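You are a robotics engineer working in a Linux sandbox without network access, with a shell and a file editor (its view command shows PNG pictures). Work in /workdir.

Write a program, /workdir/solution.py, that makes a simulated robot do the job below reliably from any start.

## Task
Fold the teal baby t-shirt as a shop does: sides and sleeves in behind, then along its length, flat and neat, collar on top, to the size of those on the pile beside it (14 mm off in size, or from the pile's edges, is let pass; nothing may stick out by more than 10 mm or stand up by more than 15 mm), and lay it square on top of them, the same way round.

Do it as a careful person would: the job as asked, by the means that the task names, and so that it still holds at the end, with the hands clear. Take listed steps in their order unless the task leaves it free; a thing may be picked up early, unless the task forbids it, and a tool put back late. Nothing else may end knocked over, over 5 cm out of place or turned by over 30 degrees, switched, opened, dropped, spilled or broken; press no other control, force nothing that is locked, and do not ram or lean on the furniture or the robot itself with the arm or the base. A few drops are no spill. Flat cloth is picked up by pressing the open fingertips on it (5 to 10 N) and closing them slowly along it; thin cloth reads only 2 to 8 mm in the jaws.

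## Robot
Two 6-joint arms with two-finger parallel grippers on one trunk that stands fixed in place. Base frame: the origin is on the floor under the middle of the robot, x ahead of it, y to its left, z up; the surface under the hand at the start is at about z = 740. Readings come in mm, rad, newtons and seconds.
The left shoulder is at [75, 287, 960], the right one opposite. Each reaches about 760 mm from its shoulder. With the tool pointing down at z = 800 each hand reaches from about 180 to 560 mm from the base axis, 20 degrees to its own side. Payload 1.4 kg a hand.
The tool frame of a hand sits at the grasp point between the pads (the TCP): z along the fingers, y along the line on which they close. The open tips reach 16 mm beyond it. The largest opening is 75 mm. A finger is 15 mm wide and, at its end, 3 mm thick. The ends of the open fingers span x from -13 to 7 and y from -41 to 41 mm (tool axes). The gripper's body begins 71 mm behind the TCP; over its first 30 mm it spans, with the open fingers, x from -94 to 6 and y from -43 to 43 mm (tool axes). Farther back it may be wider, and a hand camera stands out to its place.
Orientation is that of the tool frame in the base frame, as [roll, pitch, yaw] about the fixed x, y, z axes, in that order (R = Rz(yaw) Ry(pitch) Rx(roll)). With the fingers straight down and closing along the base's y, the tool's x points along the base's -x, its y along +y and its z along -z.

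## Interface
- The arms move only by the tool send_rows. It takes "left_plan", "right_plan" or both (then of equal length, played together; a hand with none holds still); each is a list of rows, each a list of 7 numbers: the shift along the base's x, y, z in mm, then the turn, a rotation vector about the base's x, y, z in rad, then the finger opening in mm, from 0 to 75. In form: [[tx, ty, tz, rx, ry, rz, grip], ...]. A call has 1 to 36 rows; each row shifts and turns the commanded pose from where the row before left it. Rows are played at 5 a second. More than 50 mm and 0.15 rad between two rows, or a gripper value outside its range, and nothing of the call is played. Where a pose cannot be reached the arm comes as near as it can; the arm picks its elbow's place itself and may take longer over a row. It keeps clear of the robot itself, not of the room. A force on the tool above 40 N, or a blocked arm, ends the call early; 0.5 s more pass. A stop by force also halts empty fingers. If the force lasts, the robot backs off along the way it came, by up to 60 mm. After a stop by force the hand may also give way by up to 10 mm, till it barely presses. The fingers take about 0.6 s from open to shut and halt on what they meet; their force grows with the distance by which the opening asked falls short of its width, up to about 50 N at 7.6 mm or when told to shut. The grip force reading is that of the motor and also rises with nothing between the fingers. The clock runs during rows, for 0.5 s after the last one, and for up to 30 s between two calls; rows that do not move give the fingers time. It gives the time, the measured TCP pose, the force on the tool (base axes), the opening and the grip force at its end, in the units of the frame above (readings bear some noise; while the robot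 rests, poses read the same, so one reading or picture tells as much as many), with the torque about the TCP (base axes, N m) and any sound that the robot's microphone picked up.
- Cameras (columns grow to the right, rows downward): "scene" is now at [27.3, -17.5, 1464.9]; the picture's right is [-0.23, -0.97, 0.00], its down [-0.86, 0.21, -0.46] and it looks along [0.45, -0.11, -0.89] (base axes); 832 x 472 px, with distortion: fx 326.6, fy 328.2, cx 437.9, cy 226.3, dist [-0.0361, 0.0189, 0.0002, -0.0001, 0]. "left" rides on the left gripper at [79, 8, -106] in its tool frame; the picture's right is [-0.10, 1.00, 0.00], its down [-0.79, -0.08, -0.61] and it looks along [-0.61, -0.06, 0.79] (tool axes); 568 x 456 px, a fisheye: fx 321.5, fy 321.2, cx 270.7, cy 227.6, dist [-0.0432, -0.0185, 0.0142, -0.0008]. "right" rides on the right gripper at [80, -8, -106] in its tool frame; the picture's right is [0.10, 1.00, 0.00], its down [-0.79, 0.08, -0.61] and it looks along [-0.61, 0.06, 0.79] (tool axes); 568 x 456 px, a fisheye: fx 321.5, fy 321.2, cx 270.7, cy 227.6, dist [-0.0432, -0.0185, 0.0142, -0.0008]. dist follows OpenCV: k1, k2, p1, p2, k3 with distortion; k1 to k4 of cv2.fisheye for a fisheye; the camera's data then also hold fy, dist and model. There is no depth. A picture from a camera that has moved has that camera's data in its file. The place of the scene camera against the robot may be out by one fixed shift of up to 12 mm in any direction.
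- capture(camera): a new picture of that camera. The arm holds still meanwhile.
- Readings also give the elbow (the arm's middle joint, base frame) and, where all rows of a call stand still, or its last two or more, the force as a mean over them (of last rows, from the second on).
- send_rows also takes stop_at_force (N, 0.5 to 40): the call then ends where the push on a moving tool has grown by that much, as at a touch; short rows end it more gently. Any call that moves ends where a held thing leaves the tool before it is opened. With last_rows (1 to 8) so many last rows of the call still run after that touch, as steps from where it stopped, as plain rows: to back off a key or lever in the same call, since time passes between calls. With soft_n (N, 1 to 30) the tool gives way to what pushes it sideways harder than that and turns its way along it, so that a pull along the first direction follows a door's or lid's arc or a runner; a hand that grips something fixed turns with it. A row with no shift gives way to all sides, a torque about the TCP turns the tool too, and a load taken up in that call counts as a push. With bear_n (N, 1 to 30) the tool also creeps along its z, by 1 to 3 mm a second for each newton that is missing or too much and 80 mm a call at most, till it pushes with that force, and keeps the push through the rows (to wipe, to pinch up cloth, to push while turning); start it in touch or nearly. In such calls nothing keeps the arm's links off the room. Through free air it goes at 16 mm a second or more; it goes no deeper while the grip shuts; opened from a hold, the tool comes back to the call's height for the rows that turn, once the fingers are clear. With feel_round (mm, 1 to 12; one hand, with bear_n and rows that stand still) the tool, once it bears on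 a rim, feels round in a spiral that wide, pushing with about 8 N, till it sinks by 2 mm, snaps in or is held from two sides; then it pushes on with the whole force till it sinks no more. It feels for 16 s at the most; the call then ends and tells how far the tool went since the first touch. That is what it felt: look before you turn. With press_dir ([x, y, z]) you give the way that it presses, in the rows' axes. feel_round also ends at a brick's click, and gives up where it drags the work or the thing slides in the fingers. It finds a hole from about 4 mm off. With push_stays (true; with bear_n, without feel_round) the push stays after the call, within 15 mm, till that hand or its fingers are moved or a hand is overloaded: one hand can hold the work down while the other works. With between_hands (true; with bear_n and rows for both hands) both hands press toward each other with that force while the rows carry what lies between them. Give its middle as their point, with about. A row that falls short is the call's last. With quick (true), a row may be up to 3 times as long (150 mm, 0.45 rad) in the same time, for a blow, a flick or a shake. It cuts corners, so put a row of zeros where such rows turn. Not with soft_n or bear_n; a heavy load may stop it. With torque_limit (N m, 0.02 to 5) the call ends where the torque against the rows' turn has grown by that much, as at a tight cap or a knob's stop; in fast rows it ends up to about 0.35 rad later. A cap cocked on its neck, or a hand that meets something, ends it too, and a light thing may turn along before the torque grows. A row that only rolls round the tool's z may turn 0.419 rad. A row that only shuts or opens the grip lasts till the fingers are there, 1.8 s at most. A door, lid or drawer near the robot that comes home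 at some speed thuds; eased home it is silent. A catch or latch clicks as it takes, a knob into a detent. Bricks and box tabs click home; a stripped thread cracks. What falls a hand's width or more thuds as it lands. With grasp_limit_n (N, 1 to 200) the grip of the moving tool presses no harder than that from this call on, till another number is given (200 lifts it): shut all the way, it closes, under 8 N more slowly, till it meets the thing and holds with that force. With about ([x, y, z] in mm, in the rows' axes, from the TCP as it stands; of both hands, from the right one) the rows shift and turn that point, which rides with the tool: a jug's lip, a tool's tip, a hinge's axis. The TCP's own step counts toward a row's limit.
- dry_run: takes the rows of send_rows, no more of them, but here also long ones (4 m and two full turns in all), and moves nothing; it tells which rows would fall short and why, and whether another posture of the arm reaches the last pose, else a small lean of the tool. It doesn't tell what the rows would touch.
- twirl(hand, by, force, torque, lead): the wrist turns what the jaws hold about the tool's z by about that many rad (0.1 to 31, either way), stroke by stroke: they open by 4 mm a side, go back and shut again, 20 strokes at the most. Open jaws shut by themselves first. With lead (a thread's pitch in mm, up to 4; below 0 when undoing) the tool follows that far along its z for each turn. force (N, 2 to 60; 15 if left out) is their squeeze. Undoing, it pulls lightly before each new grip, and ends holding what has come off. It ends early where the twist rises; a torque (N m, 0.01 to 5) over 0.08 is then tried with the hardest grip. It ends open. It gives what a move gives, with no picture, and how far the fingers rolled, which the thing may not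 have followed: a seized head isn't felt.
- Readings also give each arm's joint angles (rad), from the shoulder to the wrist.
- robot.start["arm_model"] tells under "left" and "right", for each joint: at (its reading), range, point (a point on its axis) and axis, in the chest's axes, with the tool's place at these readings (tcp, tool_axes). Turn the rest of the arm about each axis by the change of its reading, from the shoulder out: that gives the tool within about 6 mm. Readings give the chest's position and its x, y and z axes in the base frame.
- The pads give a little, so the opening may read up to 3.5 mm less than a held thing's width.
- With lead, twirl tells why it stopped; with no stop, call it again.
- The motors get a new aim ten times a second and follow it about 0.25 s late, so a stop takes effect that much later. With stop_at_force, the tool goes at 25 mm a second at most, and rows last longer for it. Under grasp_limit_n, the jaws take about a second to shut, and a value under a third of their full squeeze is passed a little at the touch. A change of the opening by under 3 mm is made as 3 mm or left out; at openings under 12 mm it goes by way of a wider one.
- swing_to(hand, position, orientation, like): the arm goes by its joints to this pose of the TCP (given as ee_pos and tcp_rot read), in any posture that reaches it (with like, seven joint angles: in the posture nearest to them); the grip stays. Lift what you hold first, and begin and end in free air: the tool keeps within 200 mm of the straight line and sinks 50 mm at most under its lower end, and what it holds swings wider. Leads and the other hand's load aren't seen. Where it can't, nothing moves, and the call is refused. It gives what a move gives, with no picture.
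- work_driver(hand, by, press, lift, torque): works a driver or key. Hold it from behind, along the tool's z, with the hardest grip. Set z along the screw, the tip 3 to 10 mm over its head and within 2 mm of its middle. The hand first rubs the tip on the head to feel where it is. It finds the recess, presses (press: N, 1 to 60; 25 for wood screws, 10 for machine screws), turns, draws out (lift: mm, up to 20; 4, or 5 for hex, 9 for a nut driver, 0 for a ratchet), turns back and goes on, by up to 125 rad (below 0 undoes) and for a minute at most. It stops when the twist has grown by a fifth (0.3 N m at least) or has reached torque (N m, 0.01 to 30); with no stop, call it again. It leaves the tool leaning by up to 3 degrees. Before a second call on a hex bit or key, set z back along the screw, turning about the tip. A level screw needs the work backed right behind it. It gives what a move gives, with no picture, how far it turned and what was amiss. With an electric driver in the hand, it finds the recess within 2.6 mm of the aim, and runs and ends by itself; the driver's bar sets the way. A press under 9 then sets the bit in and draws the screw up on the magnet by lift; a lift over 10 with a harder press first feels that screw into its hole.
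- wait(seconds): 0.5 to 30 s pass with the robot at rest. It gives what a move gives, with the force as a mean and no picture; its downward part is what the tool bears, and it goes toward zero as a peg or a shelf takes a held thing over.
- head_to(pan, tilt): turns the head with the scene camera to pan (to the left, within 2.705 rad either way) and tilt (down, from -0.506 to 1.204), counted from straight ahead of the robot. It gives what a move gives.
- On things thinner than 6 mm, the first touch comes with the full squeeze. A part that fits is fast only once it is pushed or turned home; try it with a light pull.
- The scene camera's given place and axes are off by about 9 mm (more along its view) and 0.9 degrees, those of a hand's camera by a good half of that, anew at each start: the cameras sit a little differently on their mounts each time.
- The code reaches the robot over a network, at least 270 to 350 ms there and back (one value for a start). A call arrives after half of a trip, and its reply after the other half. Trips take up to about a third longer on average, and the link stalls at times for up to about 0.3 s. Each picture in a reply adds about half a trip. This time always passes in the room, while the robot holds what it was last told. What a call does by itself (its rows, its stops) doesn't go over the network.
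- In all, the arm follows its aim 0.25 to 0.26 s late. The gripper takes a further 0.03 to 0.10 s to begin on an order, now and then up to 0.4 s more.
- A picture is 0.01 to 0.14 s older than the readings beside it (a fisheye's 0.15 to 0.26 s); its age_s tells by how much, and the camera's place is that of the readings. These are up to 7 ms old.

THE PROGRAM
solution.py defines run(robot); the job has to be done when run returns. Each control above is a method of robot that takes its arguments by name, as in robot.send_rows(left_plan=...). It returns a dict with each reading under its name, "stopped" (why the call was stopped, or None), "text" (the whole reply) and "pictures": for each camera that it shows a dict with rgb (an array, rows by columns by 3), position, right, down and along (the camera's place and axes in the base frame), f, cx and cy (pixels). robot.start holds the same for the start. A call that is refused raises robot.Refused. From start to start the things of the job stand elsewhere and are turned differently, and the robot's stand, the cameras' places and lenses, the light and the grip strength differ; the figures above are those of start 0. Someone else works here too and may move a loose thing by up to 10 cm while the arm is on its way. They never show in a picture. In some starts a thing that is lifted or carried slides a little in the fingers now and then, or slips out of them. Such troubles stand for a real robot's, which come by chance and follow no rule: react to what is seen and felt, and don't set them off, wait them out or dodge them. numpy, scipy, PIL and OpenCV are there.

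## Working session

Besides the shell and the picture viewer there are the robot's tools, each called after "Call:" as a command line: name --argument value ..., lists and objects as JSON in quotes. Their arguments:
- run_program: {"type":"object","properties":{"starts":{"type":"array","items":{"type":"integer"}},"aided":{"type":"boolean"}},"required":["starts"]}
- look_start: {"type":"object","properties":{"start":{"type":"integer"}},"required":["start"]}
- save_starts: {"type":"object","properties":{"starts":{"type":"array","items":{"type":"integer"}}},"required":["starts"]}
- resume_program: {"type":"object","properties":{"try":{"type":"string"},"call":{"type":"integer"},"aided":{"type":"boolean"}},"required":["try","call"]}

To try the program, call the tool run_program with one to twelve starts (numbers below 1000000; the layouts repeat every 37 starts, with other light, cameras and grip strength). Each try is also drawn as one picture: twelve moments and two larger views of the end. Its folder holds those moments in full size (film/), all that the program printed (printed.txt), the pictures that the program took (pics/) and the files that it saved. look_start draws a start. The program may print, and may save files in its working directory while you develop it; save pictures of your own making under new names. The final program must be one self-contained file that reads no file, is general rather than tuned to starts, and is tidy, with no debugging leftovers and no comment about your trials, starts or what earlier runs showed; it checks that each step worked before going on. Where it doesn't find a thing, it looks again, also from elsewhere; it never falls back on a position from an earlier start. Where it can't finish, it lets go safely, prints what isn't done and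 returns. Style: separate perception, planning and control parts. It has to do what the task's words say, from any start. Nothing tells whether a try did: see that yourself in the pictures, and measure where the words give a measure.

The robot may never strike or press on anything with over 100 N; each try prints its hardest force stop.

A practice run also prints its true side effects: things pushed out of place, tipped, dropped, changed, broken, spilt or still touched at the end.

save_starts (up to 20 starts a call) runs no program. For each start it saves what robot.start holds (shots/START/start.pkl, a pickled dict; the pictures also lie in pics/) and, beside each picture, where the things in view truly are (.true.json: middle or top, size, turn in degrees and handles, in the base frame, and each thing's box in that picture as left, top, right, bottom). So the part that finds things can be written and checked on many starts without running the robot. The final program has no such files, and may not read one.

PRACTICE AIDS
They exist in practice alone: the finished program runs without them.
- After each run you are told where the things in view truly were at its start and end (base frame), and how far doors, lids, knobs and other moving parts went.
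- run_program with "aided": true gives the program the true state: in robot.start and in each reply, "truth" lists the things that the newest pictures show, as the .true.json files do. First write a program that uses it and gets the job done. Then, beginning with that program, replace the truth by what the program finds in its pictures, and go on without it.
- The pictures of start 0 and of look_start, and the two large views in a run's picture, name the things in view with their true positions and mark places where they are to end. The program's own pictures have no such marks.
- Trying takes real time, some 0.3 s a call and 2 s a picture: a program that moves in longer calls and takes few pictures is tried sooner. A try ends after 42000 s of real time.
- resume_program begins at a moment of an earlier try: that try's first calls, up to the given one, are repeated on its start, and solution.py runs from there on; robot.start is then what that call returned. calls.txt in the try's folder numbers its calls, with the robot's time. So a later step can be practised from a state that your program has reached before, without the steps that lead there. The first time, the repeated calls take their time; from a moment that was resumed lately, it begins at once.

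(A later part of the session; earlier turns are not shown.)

```bash
cd /workdir/dev; cat a_geom.py b_see.py
```

```text
"""Folds a baby t-shirt as a shop does and lays it on the pile beside it.

The shirt lies face down with its collar away from the robot. Both hands fold in one side, then the other, and then
bring the hem up to the collar. The left hand slides this packet alongside the pile, rolls it over onto the pile so
that the collar is on top, and pats it flat. Lengths are in mm, angles in rad.
"""
import time  # DEV
from collections import namedtuple

import cv2
import numpy as np
from scipy.ndimage import gaussian_filter1d, map_coordinates, minimum_filter1d
from scipy.optimize import least_squares
from scipy.spatial.transform import Rotation

# ---------------------------------------------------------------------------------------------------- geometry

HANDS = ("left", "right")
SIDE = {"left": 1.0, "right": -1.0}
UP = np.array([0.0, 0.0, 1.0])
TABLE_Z = 740.0
PILE_TOP = 40.0
TIP = np.array([2.0, 0.0, 16.0])
DEG = np.pi / 180
FINGERS_DOWN = np.diag([-1.0, 1.0, -1.0])


class Trouble(Exception):
    """The job cannot go on."""


class Again(Trouble):
    """A step did not work, but may be begun anew."""


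def other(hand):
    return "right" if hand == "left" else "left"


def unit(v):
    return np.asarray(v, float) / np.maximum(np.linalg.norm(v, axis=-1, keepdims=True), 1e-9)


def dot(a, b):
    return (a * b).sum(-1, keepdims=True)


def level(xy):
    return np.array([xy[0], xy[1], 0.0])


def heading(angle):
    return np.array([np.cos(angle), np.sin(angle)])


def closing_line(angles):
    return heading(angles[0] + np.pi / 2)


def at_height(xy, height):
    return np.array([xy[0], xy[1], TABLE_Z + height])


def tool_axes(angles):
    """angles: yaw, lean, tilt. Fingers down, leant forward about the closing line, tilted left, then turned."""
    turns = np.asarray(angles, float)[..., [1, 2, 0]] * [-1, 1, 1]
    return Rotation.from_euler("yxz", turns).as_matrix() @ FINGERS_DOWN


def tool_angles(axes):
    return Rotation.from_matrix(axes @ FINGERS_DOWN).as_euler("yxz")[[2, 0, 1]] * [1, -1, 1]


def turn_between(a, b):
    return Rotation.from_matrix(b @ a.T).as_rotvec()


class Frame:
    """A place and heading on the table: u runs toward the collar, v to the left."""

    def __init__(self, origin, angle):
        self.origin, self.angle = np.array(origin[:2], float), float(angle)
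        self.u, self.v = heading(angle), heading(angle + np.pi / 2)

    def world(self, uv):
        uv = np.asarray(uv, float)
        return self.origin + uv[..., :1] * self.u + uv[..., 1:2] * self.v

    def local(self, xy):
        d = np.asarray(xy, float)[..., :2] - self.origin
        return np.stack([d @ self.u, d @ self.v], -1)


class Pose:
    """The point between the fingertips, the tool's angles and the opening."""

    def __init__(self, tip, angles, grip):
        self.tip, self.angles, self.grip = np.array(tip, float), np.array(angles, float), float(grip)
        self.axes = tool_axes(self.angles)

    @property
    def tcp(self):
        return self.tip - self.axes @ TIP

    def moved(self, shift=(0, 0, 0), grip=None):
        return Pose(self.tip + shift, self.angles, self.grip if grip is None else grip)

    def toward(self, goal, share):
        return Pose(*(a + share * (b - a) for a, b in
                      ((self.tip, goal.tip), (self.angles, goal.angles), (self.grip, goal.grip))))


# -------------------------------------------------------------------------------------------------- perception

def mirrored(half):
    half = np.array(half, float)
    return np.vstack([half, half[::-1] * [1, -1]])


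SHIRT = mirrored([(0, 134.5), (203, 134.5), (193, 173), (266, 210), (322, 118), (346, 54), (354, 45), (345, 22)])
STRIP = mirrored([(0, 80), (336, 81.5), (346, 54), (354, 45), (345, 22)])
FOLDED = mirrored([(-86, 0), (-82, 62), (-60, 70), (-15, 78), (55, 81), (72, 74), (78, 52), (86, 44), (79, 25)])
PILE_SIZE = np.array([178.0, 163.0])
TABLE_AREA = (100, -420), (880, 650)
HEAD_POSES = (0.2, 1.05), (0.55, 1.0), (-0.2, 1.0)


class View:
    """A picture and the camera that took it."""

    def __init__(self, picture):
        self.rgb = cv2.GaussianBlur(picture["rgb"].astype(np.float32), (0, 0), 0.6)
        self.place = np.array(picture["position"], float)
        self.axes = np.array([picture[name] for name in ("right", "down", "along")], float)
        self.lens = picture

    def pixels(self, points):
        x, y, z = np.moveaxis((np.asarray(points, float) - self.place) @ self.axes.T, -1, 0)
        k = self.lens["dist"]
        if self.lens["model"] == "fisheye":
            radius = np.maximum(np.hypot(x, y), 1e-9)
            angle = np.arctan2(radius, z)
            scale = angle * np.polyval([k[3], k[2], k[1], k[0], 1], angle ** 2) / radius
            u, v = x * scale, y * scale
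        else:
            a, b = x / np.maximum(z, 1.0), y / np.maximum(z, 1.0)
            square = a * a + b * b
            scale = np.polyval([k[4], k[1], k[0], 1], square)
            u = a * scale + 2 * k[2] * a * b + k[3] * (square + 2 * a * a)
            v = b * scale + 2 * k[3] * a * b + k[2] * (square + 2 * b * b)
        return np.stack([self.lens["cx"] + self.lens["f"] * u, self.lens["cy"] + self.lens["fy"] * v], -1)

    def fingertip_offset(self, pose):
        """A hand camera sits a little off its stated place: the fingertips in its picture tell how far, or None."""
        def seen(points):
            return self.pixels(pose.tcp + np.array(points, float) @ pose.axes.T)

        stencil = np.zeros(self.rgb.shape[:2], np.float32)
        for margin, weight in ((3.0, -1.0), (0.0, 1.0)):
            for side in (1, -1):
                wedge = [(6, -margin, 11 + 2 * margin), (6, 2.5 + margin, 11 + 2 * margin),
                         (6, 10 + margin, -11), (-2, -margin, -8)]
                corners = seen([(x, side * (pose.grip / 2 + y), z) for x, y, z in wedge])
                cv2.fillPoly(stencil, [np.round(corners * 16).astype(np.int32)], weight, shift=4)
        left, top, wide, tall = cv2.boundingRect((stencil != 0).astype(np.uint8))
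        slack = 26
        window = self.rgb[top - slack:top + tall + slack, left - slack:left + wide + slack]
        plain = ~is_teal(window)
        dark = plain & (window[..., 0] < np.percentile(window[..., 0][plain], [10, 90]).mean())
        score = cv2.matchTemplate(dark.astype(np.float32), stencil[top:top + tall, left:left + wide], cv2.TM_CCORR)
        _, best, _, shift = cv2.minMaxLoc(cv2.GaussianBlur(score, (0, 0), 1.0))
        if best < 0.45 * (stencil > 0).sum():
            return None
        return (slack - np.array(shift)) * np.linalg.norm(pose.tip - self.place) / self.lens["f"]


def tealness(rgb):
    return (rgb[..., 1] - rgb[..., 0]) / (rgb[..., 1] + rgb[..., 0] + 8)


def warmth(rgb):
    return (rgb[..., 0] - rgb[..., 2]) / (rgb[..., 0] + rgb[..., 2] + 8)


def is_teal(rgb):
    return (tealness(rgb) > 0.1) & (warmth(rgb) < -0.05)


def is_yellow(rgb):
    green = (2 * rgb[..., 1] - rgb[..., 0] - rgb[..., 2]) / (rgb.sum(-1) + 12)
    return (green > 0.055) & (warmth(rgb) > 0.2)


class Patch:
    """A coloured thing seen from above: the outline of its largest piece, and the points and outward normals of
    all its rim that is its own and not that of an arm in front of it."""

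    def __init__(self, outline, points, normals):
        self.outline, self.points, self.normals = outline, points, normals
        self.centre = centroid(outline)

    def rim(self, keep=slice(None)):
        return self.points[keep], self.normals[keep]

    def box(self, angle):
        """The frame and size of the smallest box around it, headed as near to this angle as may be."""
        middle, _, degrees = cv2.minAreaRect(self.outline.astype(np.float32))
        frame = Frame(middle, angle + (degrees * DEG - angle + np.pi / 4) % (np.pi / 2) - np.pi / 4)
        return frame, np.ptp(frame.local(self.outline), axis=0)

    def crease(self, frame, side):
        """How far one side's edge lies from the shirt's middle, near the hem and near the shoulder (nan if hidden)."""
        u, v = (frame.local(self.points) * [1, SIDE[side]]).T
        on_edge = (SIDE[side] * self.normals @ frame.v > 0.9) & (v > 40)
        stretches = [v[on_edge & (low < u) & (u < high)] for low, high in ((8, 100), (235, 325))]
        return np.array([np.median(found) if len(found) > 10 else np.nan for found in stretches])


def centroid(polygon):
    moments = cv2.moments(polygon.astype(np.float32))
    return np.array([moments["m10"], moments["m01"]]) / moments["m00"]


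class TopView:
    """The level plane at one height, redrawn from a view at a pixel a millimetre."""

    def __init__(self, view, low, high, height):
        self.low = np.round(low)
        x, y = np.meshgrid(np.arange(self.low[0], high[0]), np.arange(self.low[1], high[1]))
        where = view.pixels(np.dstack([x, y, np.full_like(x, TABLE_Z + height)])).astype(np.float32)
        self.rgb = cv2.remap(view.rgb, where, None, cv2.INTER_LINEAR)

    def colour(self, points):
        where = (np.asarray(points) - self.low).astype(np.float32)
        return cv2.remap(self.rgb, where.reshape(1, -1, 2), None, cv2.INTER_LINEAR).reshape(where.shape[:-1] + (3,))

    def patch(self, is_colour):
        mask = cv2.morphologyEx(is_colour(self.rgb).astype(np.uint8), cv2.MORPH_OPEN, np.ones((3, 3), np.uint8))
        contours = cv2.findContours(mask, cv2.RETR_EXTERNAL, cv2.CHAIN_APPROX_NONE)[0]
        pieces = []
        for contour in sorted(contours, key=cv2.contourArea, reverse=True):
            if cv2.contourArea(contour) > (300 if pieces else 1500):
                points = gaussian_filter1d(contour[:, 0] + self.low, 1.5, axis=0, mode="wrap")
                normals = unit(np.roll(points, -4, 0) - np.roll(points, 4, 0))[:, ::-1] * [-1, 1]
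                pieces.append((points + 0.5 * normals, normals))
        if not pieces:
            return None
        points, normals = map(np.vstack, zip(*pieces))
        beyond = self.colour(points + 5.5 * normals)
        wood = ((warmth(beyond) > max(0.55 * np.percentile(warmth(beyond), 80), 0.08))
                & (beyond[:, 0] > 0.5 * np.percentile(beyond[:, 0], 80)))
        own = minimum_filter1d(wood, 7, mode="wrap")
        return Patch(pieces[0][0], points[own], normals[own])


Fit = namedtuple("Fit", "frame share scale")


def match(shape, rim, guess, reach, turn, scale=0.0):
    """The frame in which a polygon best fits a rim, near a guess, and the share of the rim that then fits."""
    if len(rim[0]) < 30:
        return Fit(guess, 0.0, 1.0)
    pad = 80
    low = np.floor(shape.min(0)) - pad
    inside = np.zeros((np.ptp(shape, axis=0) + 2 * pad).astype(int)[::-1], np.uint8)
    cv2.fillPoly(inside, [np.round((shape - low) * 16).astype(np.int32)], 1, shift=4)
    depth = cv2.distanceTransform(1 - inside, cv2.DIST_L2, 5) - cv2.distanceTransform(inside, cv2.DIST_L2, 5)
    depth = cv2.GaussianBlur(depth.astype(float), (0, 0), 1.0)
    every = max(len(rim[0]) // 120, 1)
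    points, normals = rim[0][::every], rim[1][::every]
    probes = guess.local(np.vstack([points + 3 * normals, points - 3 * normals]))
    wanted, pivot = np.repeat([3.0, -3.0], len(points)), probes.mean(0)

    def misfit(x, order):
        x = np.atleast_2d(x)[:, None]
        d = (probes - pivot) * (1 + x[..., 3:4])
        cos, sin = np.cos(x[..., 2]), np.sin(x[..., 2])
        u, v = np.moveaxis(pivot - low + x[..., :2], -1, 0) + np.array([cos * d[..., 0] - sin * d[..., 1],
                                                                        sin * d[..., 0] + cos * d[..., 1]])
        return map_coordinates(depth, [v, u], order=order, mode="nearest") - wanted

    steps = np.arange(-(reach // 5), reach // 5 + 1) * 5.0
    turns = np.arange(-(turn // 0.07), turn // 0.07 + 1) * 0.07
    tries = np.stack(np.meshgrid(steps, steps, turns, [0.0]), -1).reshape(-1, 4)
    doubt = np.array([reach, reach, turn, max(scale, 1e-5)]) / 4
    costs = np.minimum(misfit(tries, 0) ** 2, 64).mean(1) + 0.1 * ((tries / doubt) ** 2).sum(1)
    x = least_squares(lambda x: np.append(misfit(x, 1)[0], x / doubt), tries[np.argmin(costs)],
                      bounds=(-5 * doubt, 5 * doubt), loss="soft_l1", f_scale=2.0, x_scale=doubt, max_nfev=25).x
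    frame = Frame((0, 0), guess.angle - x[2])
    frame.origin = guess.world(pivot) - frame.world(pivot + x[:2])
    return Fit(frame, float((abs(misfit(x, 1)) < 4).mean()), 1 + x[3])


def table_edges(top, middle):
    """The table's far and right edges: where the wood's colour ends, beyond the things that lie on it."""
    wood = np.where(is_teal(top.rgb) | is_yellow(top.rgb), np.nan, warmth(top.rgb))
    column, row = np.round(middle - top.low).astype(int)

    def drop(lines):
        profile = np.ma.median(np.ma.masked_invalid(lines), axis=0).filled(np.nanmedian(lines))
        return int(np.argmin(gaussian_filter1d(profile, 4, order=1)))

    far = column + drop(wood[max(row - 150, 0):row + 300:6, column:])
    right = row - drop(wood[row::-1, max(far - 260, 0):far - 20:6].T)
    return top.low[0] + far, top.low[1] + right


class Eyes:
    """Takes the pictures and keeps what has been learnt about where the cameras really sit."""

    def __init__(self, robot):
        self.robot = robot
        self.shift = np.zeros(3)
        self.offsets = {hand: [] for hand in HANDS}
        robot.head_to(pan=HEAD_POSES[0][0], tilt=HEAD_POSES[0][1])

    def capture(self, camera):
        return View(DBG.snap(self.robot, camera)["pictures"][camera])  # DEV
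        return View(self.robot.capture(camera=camera)["pictures"][camera])

    def find(self, is_colour, height, name):
        """The scene picture and the patch of this colour in it; the head turns elsewhere if it isn't there."""
        for attempt in range(len(HEAD_POSES) + 1):
            if attempt:
                pan, tilt = HEAD_POSES[attempt % len(HEAD_POSES)]
                self.robot.head_to(pan=pan, tilt=tilt)
            view = self.capture("scene")
            view.place += self.shift
            patch = TopView(view, *TABLE_AREA, height).patch(is_colour)
            if patch:
                return view, patch
        raise Trouble(f"the {name} is not to be seen")

    def shirt(self, height):
        return self.find(is_teal, height, "teal shirt")[1]

    def pile(self):
        patch = self.find(is_yellow, PILE_TOP - 8, "pile")[1]
        outline = patch.outline
        normals = unit(np.roll(outline, -4, 0) - np.roll(outline, 4, 0))[:, ::-1] * [-1, 1]
        return match(FOLDED, (outline, normals), Frame(patch.centre, 0), 10, 0.8).frame

    def survey(self):
        """The flat shirt's frame and the table's edges. The shirt's known size gives the scene camera's height."""
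        view, patch = self.find(is_teal, 3, "teal shirt")
        rough = match(SHIRT, patch.rim(), Frame(patch.centre - centroid(SHIRT), 0), 30, 0.6, 0.2)
        rise = (rough.scale - 1) * (view.place[2] - TABLE_Z) * UP
        self.shift += rise
        view.place += rise
        top = TopView(view, *TABLE_AREA, 3)
        patch = top.patch(is_teal)
        fit = place_shape(SHIRT, patch, rough.frame.angle)
        if fit.share < 0.7:
            raise Trouble("the shirt does not lie flat and open")
        return fit.frame, np.array(table_edges(top, patch.centre))

    def hand_view(self, hand, pose):
        view = self.capture(hand)
        offset = view.fingertip_offset(pose)
        if offset is not None:
            self.offsets[hand].append(offset)
        if self.offsets[hand]:
            view.place += np.median(self.offsets[hand], 0) @ view.axes[:2]
        return view


def place_shape(shape, patch, angle):
    """Fits a shape to a patch that is seen whole, wherever it lies."""
    return match(shape, patch.rim(), Frame(patch.centre - Frame((0, 0), angle).world(centroid(shape)), angle), 25, 0.3)


def seen_from_hand(view, tip, height, shape, guess):
    """Fits a shape to the teal rim near the fingertips."""
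    patch = TopView(view, tip[:2] - 140, tip[:2] + 140, height).patch(is_teal)
    if not patch:
        return Fit(guess, 0.0, 1.0)
    return match(shape, patch.rim(np.linalg.norm(patch.points - tip[:2], axis=1) < 115), guess, 45, 0.1, 0.03)
```

```bash
cd /workdir/dev; cat c_kin.py d_plan.py
```

```text
# ---------------------------------------------------------------------------------------- planning: the arms

SHOULDER = {"left": np.array([60.0, 300.0, 960.0]), "right": np.array([60.0, -300.0, 960.0])}
UPPER_ARM, FOREARM = 264.0, 252.3
# Balls that fill the arm: link (upper arm, forearm, wrist, hand), centre in that link's axes, radius.
BALLS = np.array([(0, 80, 0, 0, 38), (0, 140, 0, 0, 38), (0, 200, 0, 0, 38),
                  (1, 0, 0, 0, 57), (1, 20, 0, 45, 55), (1, 70, 0, 42, 48), (1, 120, 0, 28, 42), (1, 165, 0, 18, 40),
                  (1, 210, 0, 10, 36), (2, 0, 0, 0, 42), (2, 70, 0, 0, 34), (2, 70, 0, 45, 34), (2, 70, 0, 85, 34),
                  (3, 93, 0, -122, 20), (3, 40, 0, -120, 12), (3, -45, 0, -141, 34), (3, -11, 25, -71, 28),
                  (3, -11, -25, -71, 28), (3, -73, 32, -79, 26), (3, -73, -32, -79, 26), (3, -8, 0, -33, 24),
                  (3, 3, 0, 5, 10)], float)
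LINK, RADII = BALLS[:, 0].astype(int), BALLS[:, 4]


def posture(hand, tips, axes):
    """For many poses: how far the arm is from its joints' limits, and the centres of balls that fill it."""
    x, y, z = axes[:, :, 0], axes[:, :, 1], axes[:, :, 2]
    tcp = tips - axes @ TIP
    knuckle = tcp - 44 * x - 169.9 * z
    out = unit((knuckle - SHOULDER[hand]) * [1, 1, 0])
    across = np.cross(UP, out)
    link = unit(z - dot(z, across) * across)
    wrist, shoulder = knuckle - 70.4 * link, SHOULDER[hand] + 20 * out

    def slope(v):
        return np.arctan2(v[:, 2:], dot(v, out))

    span = np.linalg.norm(wrist - shoulder, axis=1, keepdims=True)
    rise = slope(wrist - shoulder) + np.arccos(
        np.clip((UPPER_ARM ** 2 + span ** 2 - FOREARM ** 2) / (2 * UPPER_ARM * span), -1, 1))
    elbow = shoulder + UPPER_ARM * (np.cos(rise) * out + np.sin(rise) * UP)
    pitch = slope(wrist - elbow) - slope(link) - 0.24
    unrolled = unit(across - dot(across, z) * z)
    roll = np.arctan2(dot(np.cross(y, unrolled), z), dot(unrolled, y))
    slack = np.hstack([508 - span, span - 110, 200 * (1.52 - abs(pitch)), 200 * (2.02 - abs(roll)),
                       200 * (1.4 - abs(np.arcsin(np.clip(dot(z, across), -1, 1))))]).min(1)
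    along = np.stack([unit(elbow - shoulder), unit(wrist - elbow), link], 1)
    sideways = np.broadcast_to(across[:, None], along.shape)
    frames = np.concatenate([np.stack([along, sideways, np.cross(along, sideways)], -1), axes[:, None]], 1)
    origins = np.stack([shoulder, elbow, wrist, tcp], 1)
    return slack, origins[:, LINK] + (frames[:, LINK] * BALLS[:, None, 1:4]).sum(-1)


def gaps(balls, others, mine=slice(None), theirs=slice(None)):
    a, b = balls[:, mine], others[:, theirs]
    square = dot(a, a) + dot(b, b).swapaxes(1, 2) - 2 * a @ b.swapaxes(1, 2)
    return np.sqrt(np.maximum(square, 0)) - RADII[mine, None] - RADII[theirs]


class Room:
    """What the arms keep clear of: the robot's own shelf, the table, the wall and the cupboard on the right."""

    def __init__(self, far, right):
        self.far, self.right = far, right

    def clearance(self, hand, balls):
        x, y, z = np.moveaxis(balls, -1, 0)
        cupboard = np.hypot(np.maximum(self.far - 355 - x, 0), np.maximum(y - self.right + 62, 0))
        furniture = (np.minimum(cupboard, self.far - x) - RADII).min(1) - 14
        table = (z - TABLE_Z - RADII)[:, :-2].min(1) - 18
        beyond = np.stack([x - 157, abs(y) - 430, abs(z - 830) - 32])
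        shelf = np.linalg.norm(np.maximum(beyond, 0), axis=0) + np.minimum(beyond.max(0), 0)
        foot = np.hypot(np.hypot(x - 60, y - SHOULDER[hand][1]), np.maximum(z - 1000, 0)) - 54
        body = (np.minimum(shelf, foot) - RADII)[:, LINK >= 2].min(1)
        return [furniture, table, body, gaps(balls, balls, LINK == 3, LINK == 0).min((1, 2)) - 5]

    def spare(self, poses):
        """poses: hand -> (tips, angles). The room to spare in mm, a row for each kind of limit."""
        arms = {hand: posture(hand, tips, tool_axes(angles)) for hand, (tips, angles) in poses.items()}
        spare = [row for hand, (slack, balls) in arms.items() for row in [slack] + self.clearance(hand, balls)]
        if len(arms) == 2:
            apart, arm = gaps(arms["left"][1], arms["right"][1]), LINK < 3
            spare += [apart[:, arm].min((1, 2)) - 12, apart[:, :, arm].min((1, 2)) - 12,
                      apart[:, ~arm][:, :, ~arm].min((1, 2)) - 8]
        return np.array(spare)


def blend(way, t):
    """The weights of a way's points at the shares t of its length."""
    length = np.concatenate([[0], np.cumsum(np.linalg.norm(np.diff(way, axis=0), axis=1) + 1e-6)])
    return np.stack([np.interp(t * length[-1], length, column) for column in np.eye(len(way))], -1)


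class Move:
    """A hand's wished way from one pose to another, and how freely the planner may depart from it."""

    def __init__(self, start, goal, free_start=(0, 0, 0), free_goal=(0, 0, 0), roam=0.0, way=None):
        self.start, self.goal, self.roam, self.grip = start, goal, roam, goal.grip
        self.freedom = np.array([free_start, free_goal, (0.3, 0.25, 0.25)], float)
        self.way = np.array([start.tip, goal.tip] if way is None else way, float)

    def at(self, t, x):
        """Tips and angles at the shares t of the way, for each row of departures x."""
        tips = blend(self.way, t) @ self.way
        t = t[None, :, None]
        bump = 4 * t * (1 - t)
        first, last, middle = (self.freedom[k] * x[:, None, 3 * k:3 * k + 3] for k in range(3))
        angles = (1 - t) * (self.start.angles + first) + t * (self.goal.angles + last) + bump * middle
        shift = self.roam * x[:, None, 9:12]
        shift[..., 2] = np.maximum(shift[..., 2], 0)
        return tips + bump * shift, angles


class Track:
    """A fixed way with the tool's angles at each of its points, and the changes to them that the planner may make."""

    def __init__(self, way, angles, changes, grip):
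        self.way, self.angles, self.grip = np.array(way, float), np.array(angles, float), grip
        self.changes = np.array([np.broadcast_to(change, self.angles.shape) for change in changes])

    def at(self, t, x):
        weights = blend(self.way, t)
        angles = self.angles + np.tensordot(x[:, :len(self.changes)], self.changes, 1)
        return np.tile(weights @ self.way, (len(x), 1, 1)), weights @ angles


def minimise(residuals, size):
    """Damped Gauss-Newton from the wish itself and, if that stays tight, from the best of some samples."""
    def descend(x):
        for _ in range(18):
            r = residuals(np.vstack([x, x + 0.02 * np.eye(size)]))
            slope = (r[1:] - r[0]) / 0.02
            steps = np.array([np.linalg.solve(slope @ slope.T + damping * np.eye(size), -slope @ r[0])
                              for damping in (0, 3, 30, 300)])
            tries = x + np.vstack([steps, 0.4 * steps])
            costs = (residuals(tries) ** 2).sum(1)
            if costs.min() > 0.99 * (r[0] ** 2).sum() - 1e-3:
                return (r[0] ** 2).sum(), x
            x = tries[np.argmin(costs)]
        return costs.min(), x

    best = descend(np.zeros(size))
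    chance = np.random.default_rng(0)
    for enough in (12, 20, 30, 45):
        if best[0] > enough:
            samples = 0.5 * best[1] + chance.normal(size=(100, size))
            seeds = samples[np.argsort((residuals(samples) ** 2).sum(1))[:2]]
            best = min([best] + [descend(x) for x in seeds], key=lambda found: found[0])
    return best[1]


def plan_moves(room, moves, step=45.0, hover=0.0, still=None):
    """Paths for hands that move together, each from its first pose to its last, at most step mm a row."""
    checks = np.linspace(0, 1, 15)

    def residuals(x):
        poses = {}
        for k, (hand, move) in enumerate(moves.items()):
            tips, angles = move.at(np.append(checks, [0, 1]), x[:, 12 * k:12 * k + 12])
            if hover:
                tips[:, -2:, 2] += hover
            poses[hand] = tips.reshape(-1, 3), angles.reshape(-1, 3)
        for hand, pose in (still or {}).items():
            poses.setdefault(hand, tuple(np.tile(v, (len(x) * (len(checks) + 2), 1)) for v in (pose.tip, pose.angles)))
        spare = room.spare(poses).T.reshape(len(x), -1)
        return np.hstack([x, np.minimum(spare - 8, 0) / 4 + np.minimum(spare - 2, 0) / 2])

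    x = minimise(residuals, 12 * len(moves))
    for count in range(2, 100):
        t = np.linspace(0, 1, count + 1)
        t = 0.7 * t + 0.3 * (3 * t ** 2 - 2 * t ** 3)
        ways = [move.at(t, x[None, 12 * k:12 * k + 12]) for k, move in enumerate(moves.values())]
        if all(np.linalg.norm(np.diff(tips[0], axis=0), axis=1).max() <= step
               and np.linalg.norm(np.diff(angles[0], axis=0), axis=1).max() <= 0.135 for tips, angles in ways):
            break
    return {hand: [Pose(*pose, move.grip) for pose in zip(tips[0], angles[0])]
            for (hand, move), (tips, angles) in zip(moves.items(), ways)}


def line(start, goal, step=45.0, least=1):
    turn = np.linalg.norm(goal.angles - start.angles)
    count = max(least, int(np.ceil(max(np.linalg.norm(goal.tip - start.tip) / step, turn / 0.135))))
    return [start.toward(goal, (k + 1) / count) for k in range(count)]


# --------------------------------------------------------------------------------------- planning: the cloth

PARK = {"left": Pose([265, 420, 965], [30 * DEG, 0, 0], 40), "right": Pose([205, -235, 975], [0, 4 * DEG, 0], 40)}
CREASE = np.array([77.0, 80.0])  # from the shirt's middle to a side fold, near the hem and near the shoulder
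CREASE_AT = (50.0, 280.0)
CUFF_HOLD, CORNER_HOLD = np.array([252.0, 184.0]), np.array([26.0, 117.0])
HEM_DEPTH, HEM_GOAL = 21.0, 340.0
NEAREST_HEM = 222.0  # nearer than this, the robot's shelf is in the way of a hand at the hem
PILE_GAP = 25.0
# The held edge's way from beside the pile onto it: left of the pile's right edge, above its top, and the hand's tilt.
ROLL = np.array([(-171, -14, 3), (-140, 25, 12), (-90, 58, 22), (-25, 70, 34), (20, 84, 42), (55, 102, 49),
                 (85, 106, 54), (115, 90, 59), (135, 66, 63), (150, 40, 65), (158, 12, 66)], float)

# gap: of the outer fingertip from the rim; thick: the cloth under the inner one; holds: least reading of a good pinch.
Cloth = namedtuple("Cloth", "gap thick holds rim_height hover")
SINGLE, DOUBLE, PACKET = Cloth(9, 1.5, 1.0, 3, 23), Cloth(14, 3, 2.2, 3, 26), Cloth(12, 4, 4.2, 10, 40)


class Grab:
    """A pinch of an edge: the inner fingertip presses on the spot, the outer one sweeps in from beyond the rim."""

    def __init__(self, spot, inward, angles, outline, cloth):
        self.spot, self.cloth = np.array(spot, float), cloth
        self.yaw, self.lean, self.tilt = angles[0], angles[1], 0.0
        self.sense = np.sign(closing_line(angles) @ inward)
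        self.inward = level(self.sense * closing_line(angles))
        self.opening = 20.0
        while self.opening < 48 and any(
                cv2.pointPolygonTest(outline.astype(np.float32), self.spot - (self.opening + 1.5) * self.inward[:2]
                                     + beside * heading(self.yaw), True) > -cloth.gap for beside in (-6, 0, 6)):
            self.opening += 1

    def closing(self):
        return [Pose(at_height(self.spot, self.cloth.thick + grip / 2 * abs(np.sin(self.tilt)))
                     - self.inward * (grip / 2 + 1.5 + 0.1 * (self.opening - grip)),
                     [self.yaw, self.lean, self.sense * self.tilt], grip)
                for grip in np.linspace(self.opening, 0, int(self.opening / 5.2) + 1)]

    def bite_deeper(self):
        self.spot += 3 * self.inward[:2]
        self.opening += 4
        self.tilt -= 3 * DEG * (self.cloth is not PACKET)


def reflect(point, a, b):
    along, d = unit(np.subtract(b, a)), np.subtract(point, a)
    return a + 2 * (d @ along) * along - d


def fold_way(here, flat, goal, height):
    """The way of a held edge over its fold line, from here on: short of taut, so that the rest is not dragged."""
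    s = np.linspace(-1, 1, 81)[:, None]
    power = np.where(s < 0, 1.4, 1.6)
    way = flat + (s + 1) / 2 * (goal - flat) + height * (1 - abs(s) ** power) ** (1 / power) * UP
    return np.vstack([here, way[np.argmin(np.linalg.norm(way - here, axis=1)) + 3:]])


def side_holds(side):
    """Where the hands hold one side of the shirt, and how they are turned there: at the cuff and near the hem."""
    k = SIDE[side]
    return {side: (CUFF_HOLD * [1, k], k * 20 * DEG), other(side): (CORNER_HOLD * [1, k], k * 25 * DEG)}


def side_moves(side, frame, crease, bias, held=None):
    """Both hands take one side over the crease: from where they hold it, or else from where they should."""
    k, moves = SIDE[side], {}
    for hand, (uv, yaw) in side_holds(side).items():
        end = reflect(uv, *np.transpose([CREASE_AT, k * crease]))
        flat = at_height(frame.world(uv), 0) + bias[hand]
        goal = at_height(frame.world(end), 14 + (hand == side) + 3 * (hand == side == "right")) + bias[hand]
        start = held[hand] if held else Pose(flat + level(17 * k * closing_line([frame.angle + yaw])),
                                             [frame.angle + yaw, 0, 0], 0)
        turn = 0.15 if hand == side else 0.35
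        moves[hand] = Move(start, Pose(goal, [2 * frame.angle - start.angles[0], 0, k * 18 * DEG], 0),
                           (0, 0, 0) if held else (turn, 0.35, 0), (turn, 0.4, 0.3),
                           way=fold_way(start.tip, flat, goal, 0.42 * np.linalg.norm(uv - end)))
    return moves


def tightening_moves(side, frame, excess, held):
    """The held side is drawn on by twice what its crease lies too far out. The crease relaxes a little when let go."""
    excess = np.nan_to_num(np.where(np.isnan(excess), excess[::-1], excess)) + 2
    return {hand: Move(held[hand], held[hand].moved(level(-2 * SIDE[side] * pull * frame.v)), free_goal=(0.1, 0.2, 0.15))
            for hand, pull in zip((other(side), side), np.clip(excess, -3, 12))}


def hem_angles(hand, frame, tilt=0.0):
    return [frame.angle - SIDE[hand] * 90 * DEG, 30 * DEG, -SIDE[hand] * tilt]


def hem_stances(frame, holds, bias):
    """How the hands stand to pinch the hem."""
    poses = {h: Pose(at_height(frame.world(uv - [15, 0]), 0) + bias[h], hem_angles(h, frame), 0)
             for h, uv in holds.items()}
    return {h: Move(p, p.moved(45 * UP), (0.12, 0.15, 0), (0.12, 0.15, 0)) for h, p in poses.items()}


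def hem_lifts(frame, held):
    """The hem goes up and draws the shirt to where the collar is within reach. Also gives how far it is drawn."""
    back = np.mean([pose.tip[0] for pose in held.values()]) - 255
    moves = {}
    for hand, pose in held.items():
        top = pose.tip + level(-back * frame.u + 2 * SIDE[hand] * frame.v) + 124 * UP
        moves[hand] = Move(pose, Pose(top, hem_angles(hand, frame), 0), free_goal=(0.15, 0.2, 0.3),
                           way=[pose.tip, pose.tip + 25 * UP, top])
    return moves, back + 55


def hem_moves(frame, holds, bias, held):
    """The hem goes over to the collar, with the hands a little farther apart to keep it taut."""
    moves = {}
    for hand, (u, v) in holds.items():
        flat = at_height(frame.world([u, v]), 0) + bias[hand]
        goal = at_height(frame.world([HEM_GOAL - u, v + 5 * SIDE[hand]]), 24) + bias[hand]
        moves[hand] = Move(held[hand], Pose(goal, hem_angles(hand, frame, 15 * DEG), 0), free_goal=(0.15, 0.2, 0.4),
                           way=fold_way(held[hand].tip, flat, goal, 0.45 * (HEM_GOAL - 2 * u)))
    return moves


def pressing_track(start, goal):
    """Both fingertips stay on the cloth, so the hand keeps one lean and turns only as the cloth is to turn."""
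    return Track([start.tip, goal.tip], [start.angles, goal.angles], [(0.4, 0, 0), (0, 0.3, 0)], goal.grip)


def roll_track(packet, width, pile, bias):
    """The packet's right edge is rolled over to the pile's left edge. Its other edge stays on the table until the
    packet leans, which keeps the folds shut, and slides onto the pile while the hand bears most of the weight."""
    along = pile.local(packet.origin)[0]
    scale = width / PILE_SIZE[1]
    places = [(along * (1 - 0.3 * (a > 100)), a * scale - width / 2) for a in ROLL[:, 0]]
    way = [at_height(packet.world([0, 14 - width / 2]), 4)]
    way += [at_height(pile.world(uv), PILE_TOP + b) for uv, b in zip(places, ROLL[:, 1])]
    way[1] = way[0] + level(4 * packet.v) + 22 * UP
    tilt = np.append(0, ROLL[:, 2])[:, None]
    early, late = np.clip(1 - tilt / 34, 0, 1), np.clip(tilt / 32 - 1, 0, 1)
    angles = (pile.angle + early * (packet.angle - pile.angle)) * [1, 0, 0] - tilt * DEG * UP
    changes = [(0, 25, 0), early * [-13, -13, 0], late * [25, -25, 0], tilt / 9 * UP, late * [4, 4, 0]]
    return Track(way + bias, angles, [np.multiply(change, DEG) for change in changes], 0)


def release_moves(grab, pose, opening, out):
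    """The jaws open without lifting the cloth's edge, then sweep outward over it and rise."""
    across = grab.sense * pose.axes[:, 1]
    outward = unit(level(across))
    opens = [pose.moved(-across * (grip - 4) / 2 + outward * shift, grip)
             for grip, shift in ((0.55 * opening, 0.18 * opening), (opening, 0.4 * opening))]
    way = [opens[-1].tip + a * outward + b * UP for a, b in ((0, 0), (0.75 * out, 3), (out, 14), (out - 6, 42))]
    return opens, Move(opens[-1], Pose(way[-1], pose.angles * [1, 1, 0.7], opening), free_goal=(0.1, 0.3, 0.5), way=way)
```

```bash
cd /workdir/dev; cat e_ctl.py z_dbg.py
```

```text
# ----------------------------------------------------------------------------------------------------- control

class Arms:
    """Plays paths of poses. bias: where a hand reads itself to be, less where its fingertips really are."""

    def __init__(self, robot):
        self.robot, self.reading = robot, robot.start
        self.aim = {h: self.pose(h) for h in HANDS}
        self.bias = {h: UP.copy() for h in HANDS}
        self.room = Room(900, -600)
        DBG.arms = self  # DEV

    def pose(self, hand):
        axes = Rotation.from_euler("xyz", self.reading[hand + "_tcp_rot"]).as_matrix()
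        return Pose(self.reading[hand + "_ee_pos"] + axes @ TIP, tool_angles(axes), min(75.0, self.opening(hand)))

    def opening(self, hand):
        return float(self.reading[hand + "_opening"])

    def plan(self, moves, step=45.0, hover=0.0):
        return DBG.spare(self.room, plan_moves(self.room, moves, step, hover, self.aim))  # DEV
        return plan_moves(self.room, moves, step, hover, self.aim)

    def route(self, goals, starts=None):
        """Free paths to these poses, clear of the room and of the other arm."""
        paths = self.plan({h: Move((starts or self.aim)[h], goal, roam=45.0) for h, goal in goals.items()})
        return {h: path[1:] for h, path in paths.items()}

    def play(self, paths, **options):
        """True if all rows were played; otherwise the aims are set to where the hands are."""
        dense = {h: [self.aim[h]] for h in paths}
        for k in range(max(len(path) for path in paths.values())):
            goals = {h: path[min(k, len(path) - 1)] for h, path in paths.items()}
            count = max(len(line(dense[h][-1], goal, 47.0)) for h, goal in goals.items())
            for h, goal in goals.items():
                dense[h] += line(dense[h][-1], goal, 47.0, count)
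        rows = {h: [[*(b.tcp - a.tcp), *turn_between(a.axes, b.axes), float(np.clip(b.grip, 0, 75))]
                    for a, b in zip(path, path[1:])] for h, path in dense.items()}
        for first in range(0, len(next(iter(rows.values()))), 36):
            plans = {h + "_plan": np.array(r[first:first + 36]).tolist() for h, r in rows.items()}
            self.reading = self.robot.send_rows(**plans, **options)
            for h, path in dense.items():
                self.aim[h] = path[min(first + 36, len(path) - 1)]
            DBG.call(self, dense, options)  # DEV
            if self.reading["stopped"] or "out of reach" in self.reading["text"]:
                for h in paths:
                    self.aim[h] = self.pose(h).moved(grip=self.aim[h].grip)
                return False
        return True

    def move(self, paths):
        if not self.play(paths):
            raise Again("a hand was stopped on its way")

    def bear(self, paths, force):
        """Plays the paths with the fingertips pressing down."""
        played = self.play(paths, bear_n=force, press_dir=[0, 0, -1])
        for h in paths:
            self.aim[h] = self.aim[h].moved((self.pose(h).tip[2] - 6 * played - self.aim[h].tip[2]) * UP)
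        return played

    def park(self, hands=HANDS, rise=0.0):
        lifted = {h: self.aim[h].moved(rise * UP) for h in hands}
        way = self.route({h: PARK[h] for h in hands}, lifted)
        self.move({h: [lifted[h]] * (rise > 0) + way[h] for h in hands})

    def back_off(self):
        """Opens the hands where they are and takes them out of the way."""
        low = [h for h in HANDS if self.aim[h].tip[2] < TABLE_Z + 150]
        self.play({h: [self.aim[h].moved(6 * UP, max(self.aim[h].grip, 24))] * 3 for h in HANDS})
        if low:
            self.play({h: line(self.aim[h], self.aim[h].moved(45 * UP), 15) for h in low})
        self.play(self.route(PARK))

    def hover(self, poses, height):
        way = self.route({h: p.moved(self.bias[h] + (height + 22) * UP) for h, p in poses.items()})
        self.move({h: way[h] + [p.moved(self.bias[h] + height * UP)] * 2 for h, p in poses.items()})

    def lower(self, poses, heights):
        self.move({h: [p.moved(self.bias[h] + z * UP) for z in heights] for h, p in poses.items()})

    def touch(self, hand):
        """Feels down for the surface and gives the height at which the hand reads it."""
        start = self.aim[hand]
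        for _ in range(2):
            self.play({hand: line(self.aim[hand], start.moved(-29 * UP), 1.5)}, stop_at_force=12)
            if start.tip[2] - self.aim[hand].tip[2] > 3:
                break
        return self.pose(hand).tip[2]

    def pinch(self, grabs):
        """Presses the open fingertips on the cloth and closes them along it."""
        paths = {}
        for h, grab in grabs.items():
            poses = [p.moved(self.bias[h]) for p in grab.closing()]
            paths[h] = poses[:1] * 4 + poses[1:] + [poses[-1].moved(0.3 * grab.inward)]
        if not self.bear(paths, 6):
            self.bear({h: [path[-1]] * 4 for h, path in paths.items()}, 6)
        for h, grab in grabs.items():
            self.bias[h][2] = self.pose(h).tip[2] - TABLE_Z - grab.cloth.thick

    def carry(self, paths):
        """Moves held cloth. If a hold is lost before most of the way is done, the cloth is laid back."""
        if self.play({h: path[1:] + path[-1:] for h, path in paths.items()}):
            if all(self.opening(h) > 0.5 for h in paths):
                return
        hand, path = next(iter(paths.items()))
        done = int(np.argmin([np.linalg.norm(p.tip - self.aim[hand].tip) for p in path]))
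        DBG.p('CARRY STOPPED', done, len(path))  # DEV
        if done > 0.7 * len(path):
            self.play({h: path[done:] for h, path in paths.items()})
            return
        self.play({h: path[done::-1] for h, path in paths.items()})
        raise Again("the cloth slipped out of the fingers")

    def release(self, grabs, opening, out):
        steps = {h: release_moves(grab, self.aim[h], opening, out) for h, grab in grabs.items()}
        away = self.plan({h: move for h, (_, move) in steps.items()}, 14)
        way = self.route({h: PARK[h] for h in grabs}, {h: away[h][-1] for h in grabs})
        if not self.play({h: steps[h][0] + away[h][1:] + way[h] for h in grabs}):
            self.back_off()

    def press_along(self, hand, start, goal, force):
        """Sets both fingertips on the cloth and takes it along from one pose to the other."""
        path = self.plan({hand: pressing_track(start, goal)}, 12, 40)[hand]
        way = self.route({hand: path[0].moved(50 * UP)})[hand]
        self.move({hand: way + [path[0].moved(z * UP) for z in (30, 15, 5)]})
        self.bear({hand: path[:1] * 5 + path[1:] + path[-1:]}, force)

    def press_on(self, hand, shift, turn, force):
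        """Takes the pressed cloth on by a little more; the soft arm trails its aim."""
        tip = self.pose(hand).tip + level(shift + LAG * unit(shift) * min(np.linalg.norm(shift) / 4, 1))
        goal = Pose([*tip[:2], self.aim[hand].tip[2]], self.aim[hand].angles + [turn, 0, 0], self.aim[hand].grip)
        self.bear({hand: line(self.aim[hand], goal, 10, 2) + [goal]}, force)


LAG = 6.0


class Dbg:
    def __init__(s):
        s.f = open('log.txt', 'w'); s.t0 = time.time(); s.n = 0; s.arms = None; s.tag = ''; s.calls = 0
    def p(s, *a):
        print(*[np.round(x, 1) if isinstance(x, (np.ndarray, float)) else x for x in a], file=s.f, flush=True)
    def begin(s, robot):
        if 'VARY' in globals(): VARY(robot)
    def call(s, arms, paths, options):
        r = arms.reading
        out = '  t%.1f w%.0f n%d %s' % (r['time_s'], time.time() - s.t0, max(map(len, paths.values())), ','.join(options)[:4])
        for h in paths:
            m = arms.pose(h); a = arms.aim[h]
            out += ' |%s tip %s err %s r%s F %s op %.1f' % (h[0], m.tip.round(0), (m.tip - a.tip).round(1), (turn_between(a.axes, m.axes) / DEG).round(0), np.round(r[h + '_force']), arms.opening(h))
        stop = r['stopped'] or ''
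        print(out.replace('. ', ' ').replace('.]', ']').replace('  ', ' '), 'touch' if 'as much as was asked' in stop else stop and 'STOP ' + stop, file=s.f, flush=True)
        extra = [l for l in r['text'].split('\n') if 'reach' in l]
        if extra: s.p('   REACH', str(extra)[:300])
    def spare(s, room, paths):
        a = room.spare({h: (np.array([q.tip for q in p]), np.array([q.angles for q in p])) for h, p in paths.items()})
        i, j = np.unravel_index(a.argmin(), a.shape)
        names = [h[0] + n for h in paths for n in ('Reach', 'Furn', 'Table', 'Body', 'Fold')] + ['AA', 'AA', 'HH']
        if a.min() < 1: s.p('   SPARE', round(a.min()), names[i], '%d/%d' % (j, a.shape[1]), s.tag)
        return paths
    def snap(s, robot, cam):
        import pickle
        r = robot.capture(camera=cam); s.n += 1
        with open('snap_%02d_%s_%s.pkl' % (s.n, s.tag, cam), 'wb') as f:
            pickle.dump(dict(pic=r['pictures'][cam], truth=r.get('truth'), reading={k: v for k, v in (s.arms.reading if s.arms else {}).items() if k not in ('pictures', 'text', 'truth')}), f)
        t = {x['name'].split()[x['name'].startswith('folded')]: x for x in r.get('truth') or []}
        if cam == 'scene' and 'teal' in t and 'yellow' in t:
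            s.p('   TRUE', s.tag, str([t['teal'].get(k) for k in ('centre', 'top_z', 'neck')]).replace('.0', ''), 'pile', str(t['yellow']['centre'][:2] + [t['yellow']['yaw'] + 90]).replace('.0', ''))
        return r
    def look(s, job, tag, cam='scene'):
        s.tag = tag; s.snap(job.arms.robot, cam)
    def pinched(s, job, grabs, attempt):
        for h, g in grabs.items():
            s.p('PINCH', h, attempt, job.arms.opening(h), 'yaw', round(g.yaw / DEG), 'lean', round(g.lean / DEG), 'open', g.opening)
            if job.arms.opening(h) < g.cloth.holds or g.cloth is PACKET: s.look(job, 'shut', h)
    def end(s, job):
        arms, P = job.arms, job.pile
        if not job.arms.robot.start.get('truth'): return
        p = Pose(at_height(P.origin - 60 * P.v - 390 * heading(66 * DEG), 90), [66 * DEG, 32 * DEG, 0], 75)
        p.tip[0] = max(p.tip[0], 260)
        path = arms.plan({'right': Move(arms.aim['right'], p, free_goal=(.2, .2, .2), roam=45)})
        if arms.room.spare({'right': (np.array([q.tip for q in path['right']]), np.array([q.angles for q in path['right']]))}).min() > 0:
            arms.play({'right': path['right'][1:]}); s.look(job, 'side', 'right')


DBG = Dbg()
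```

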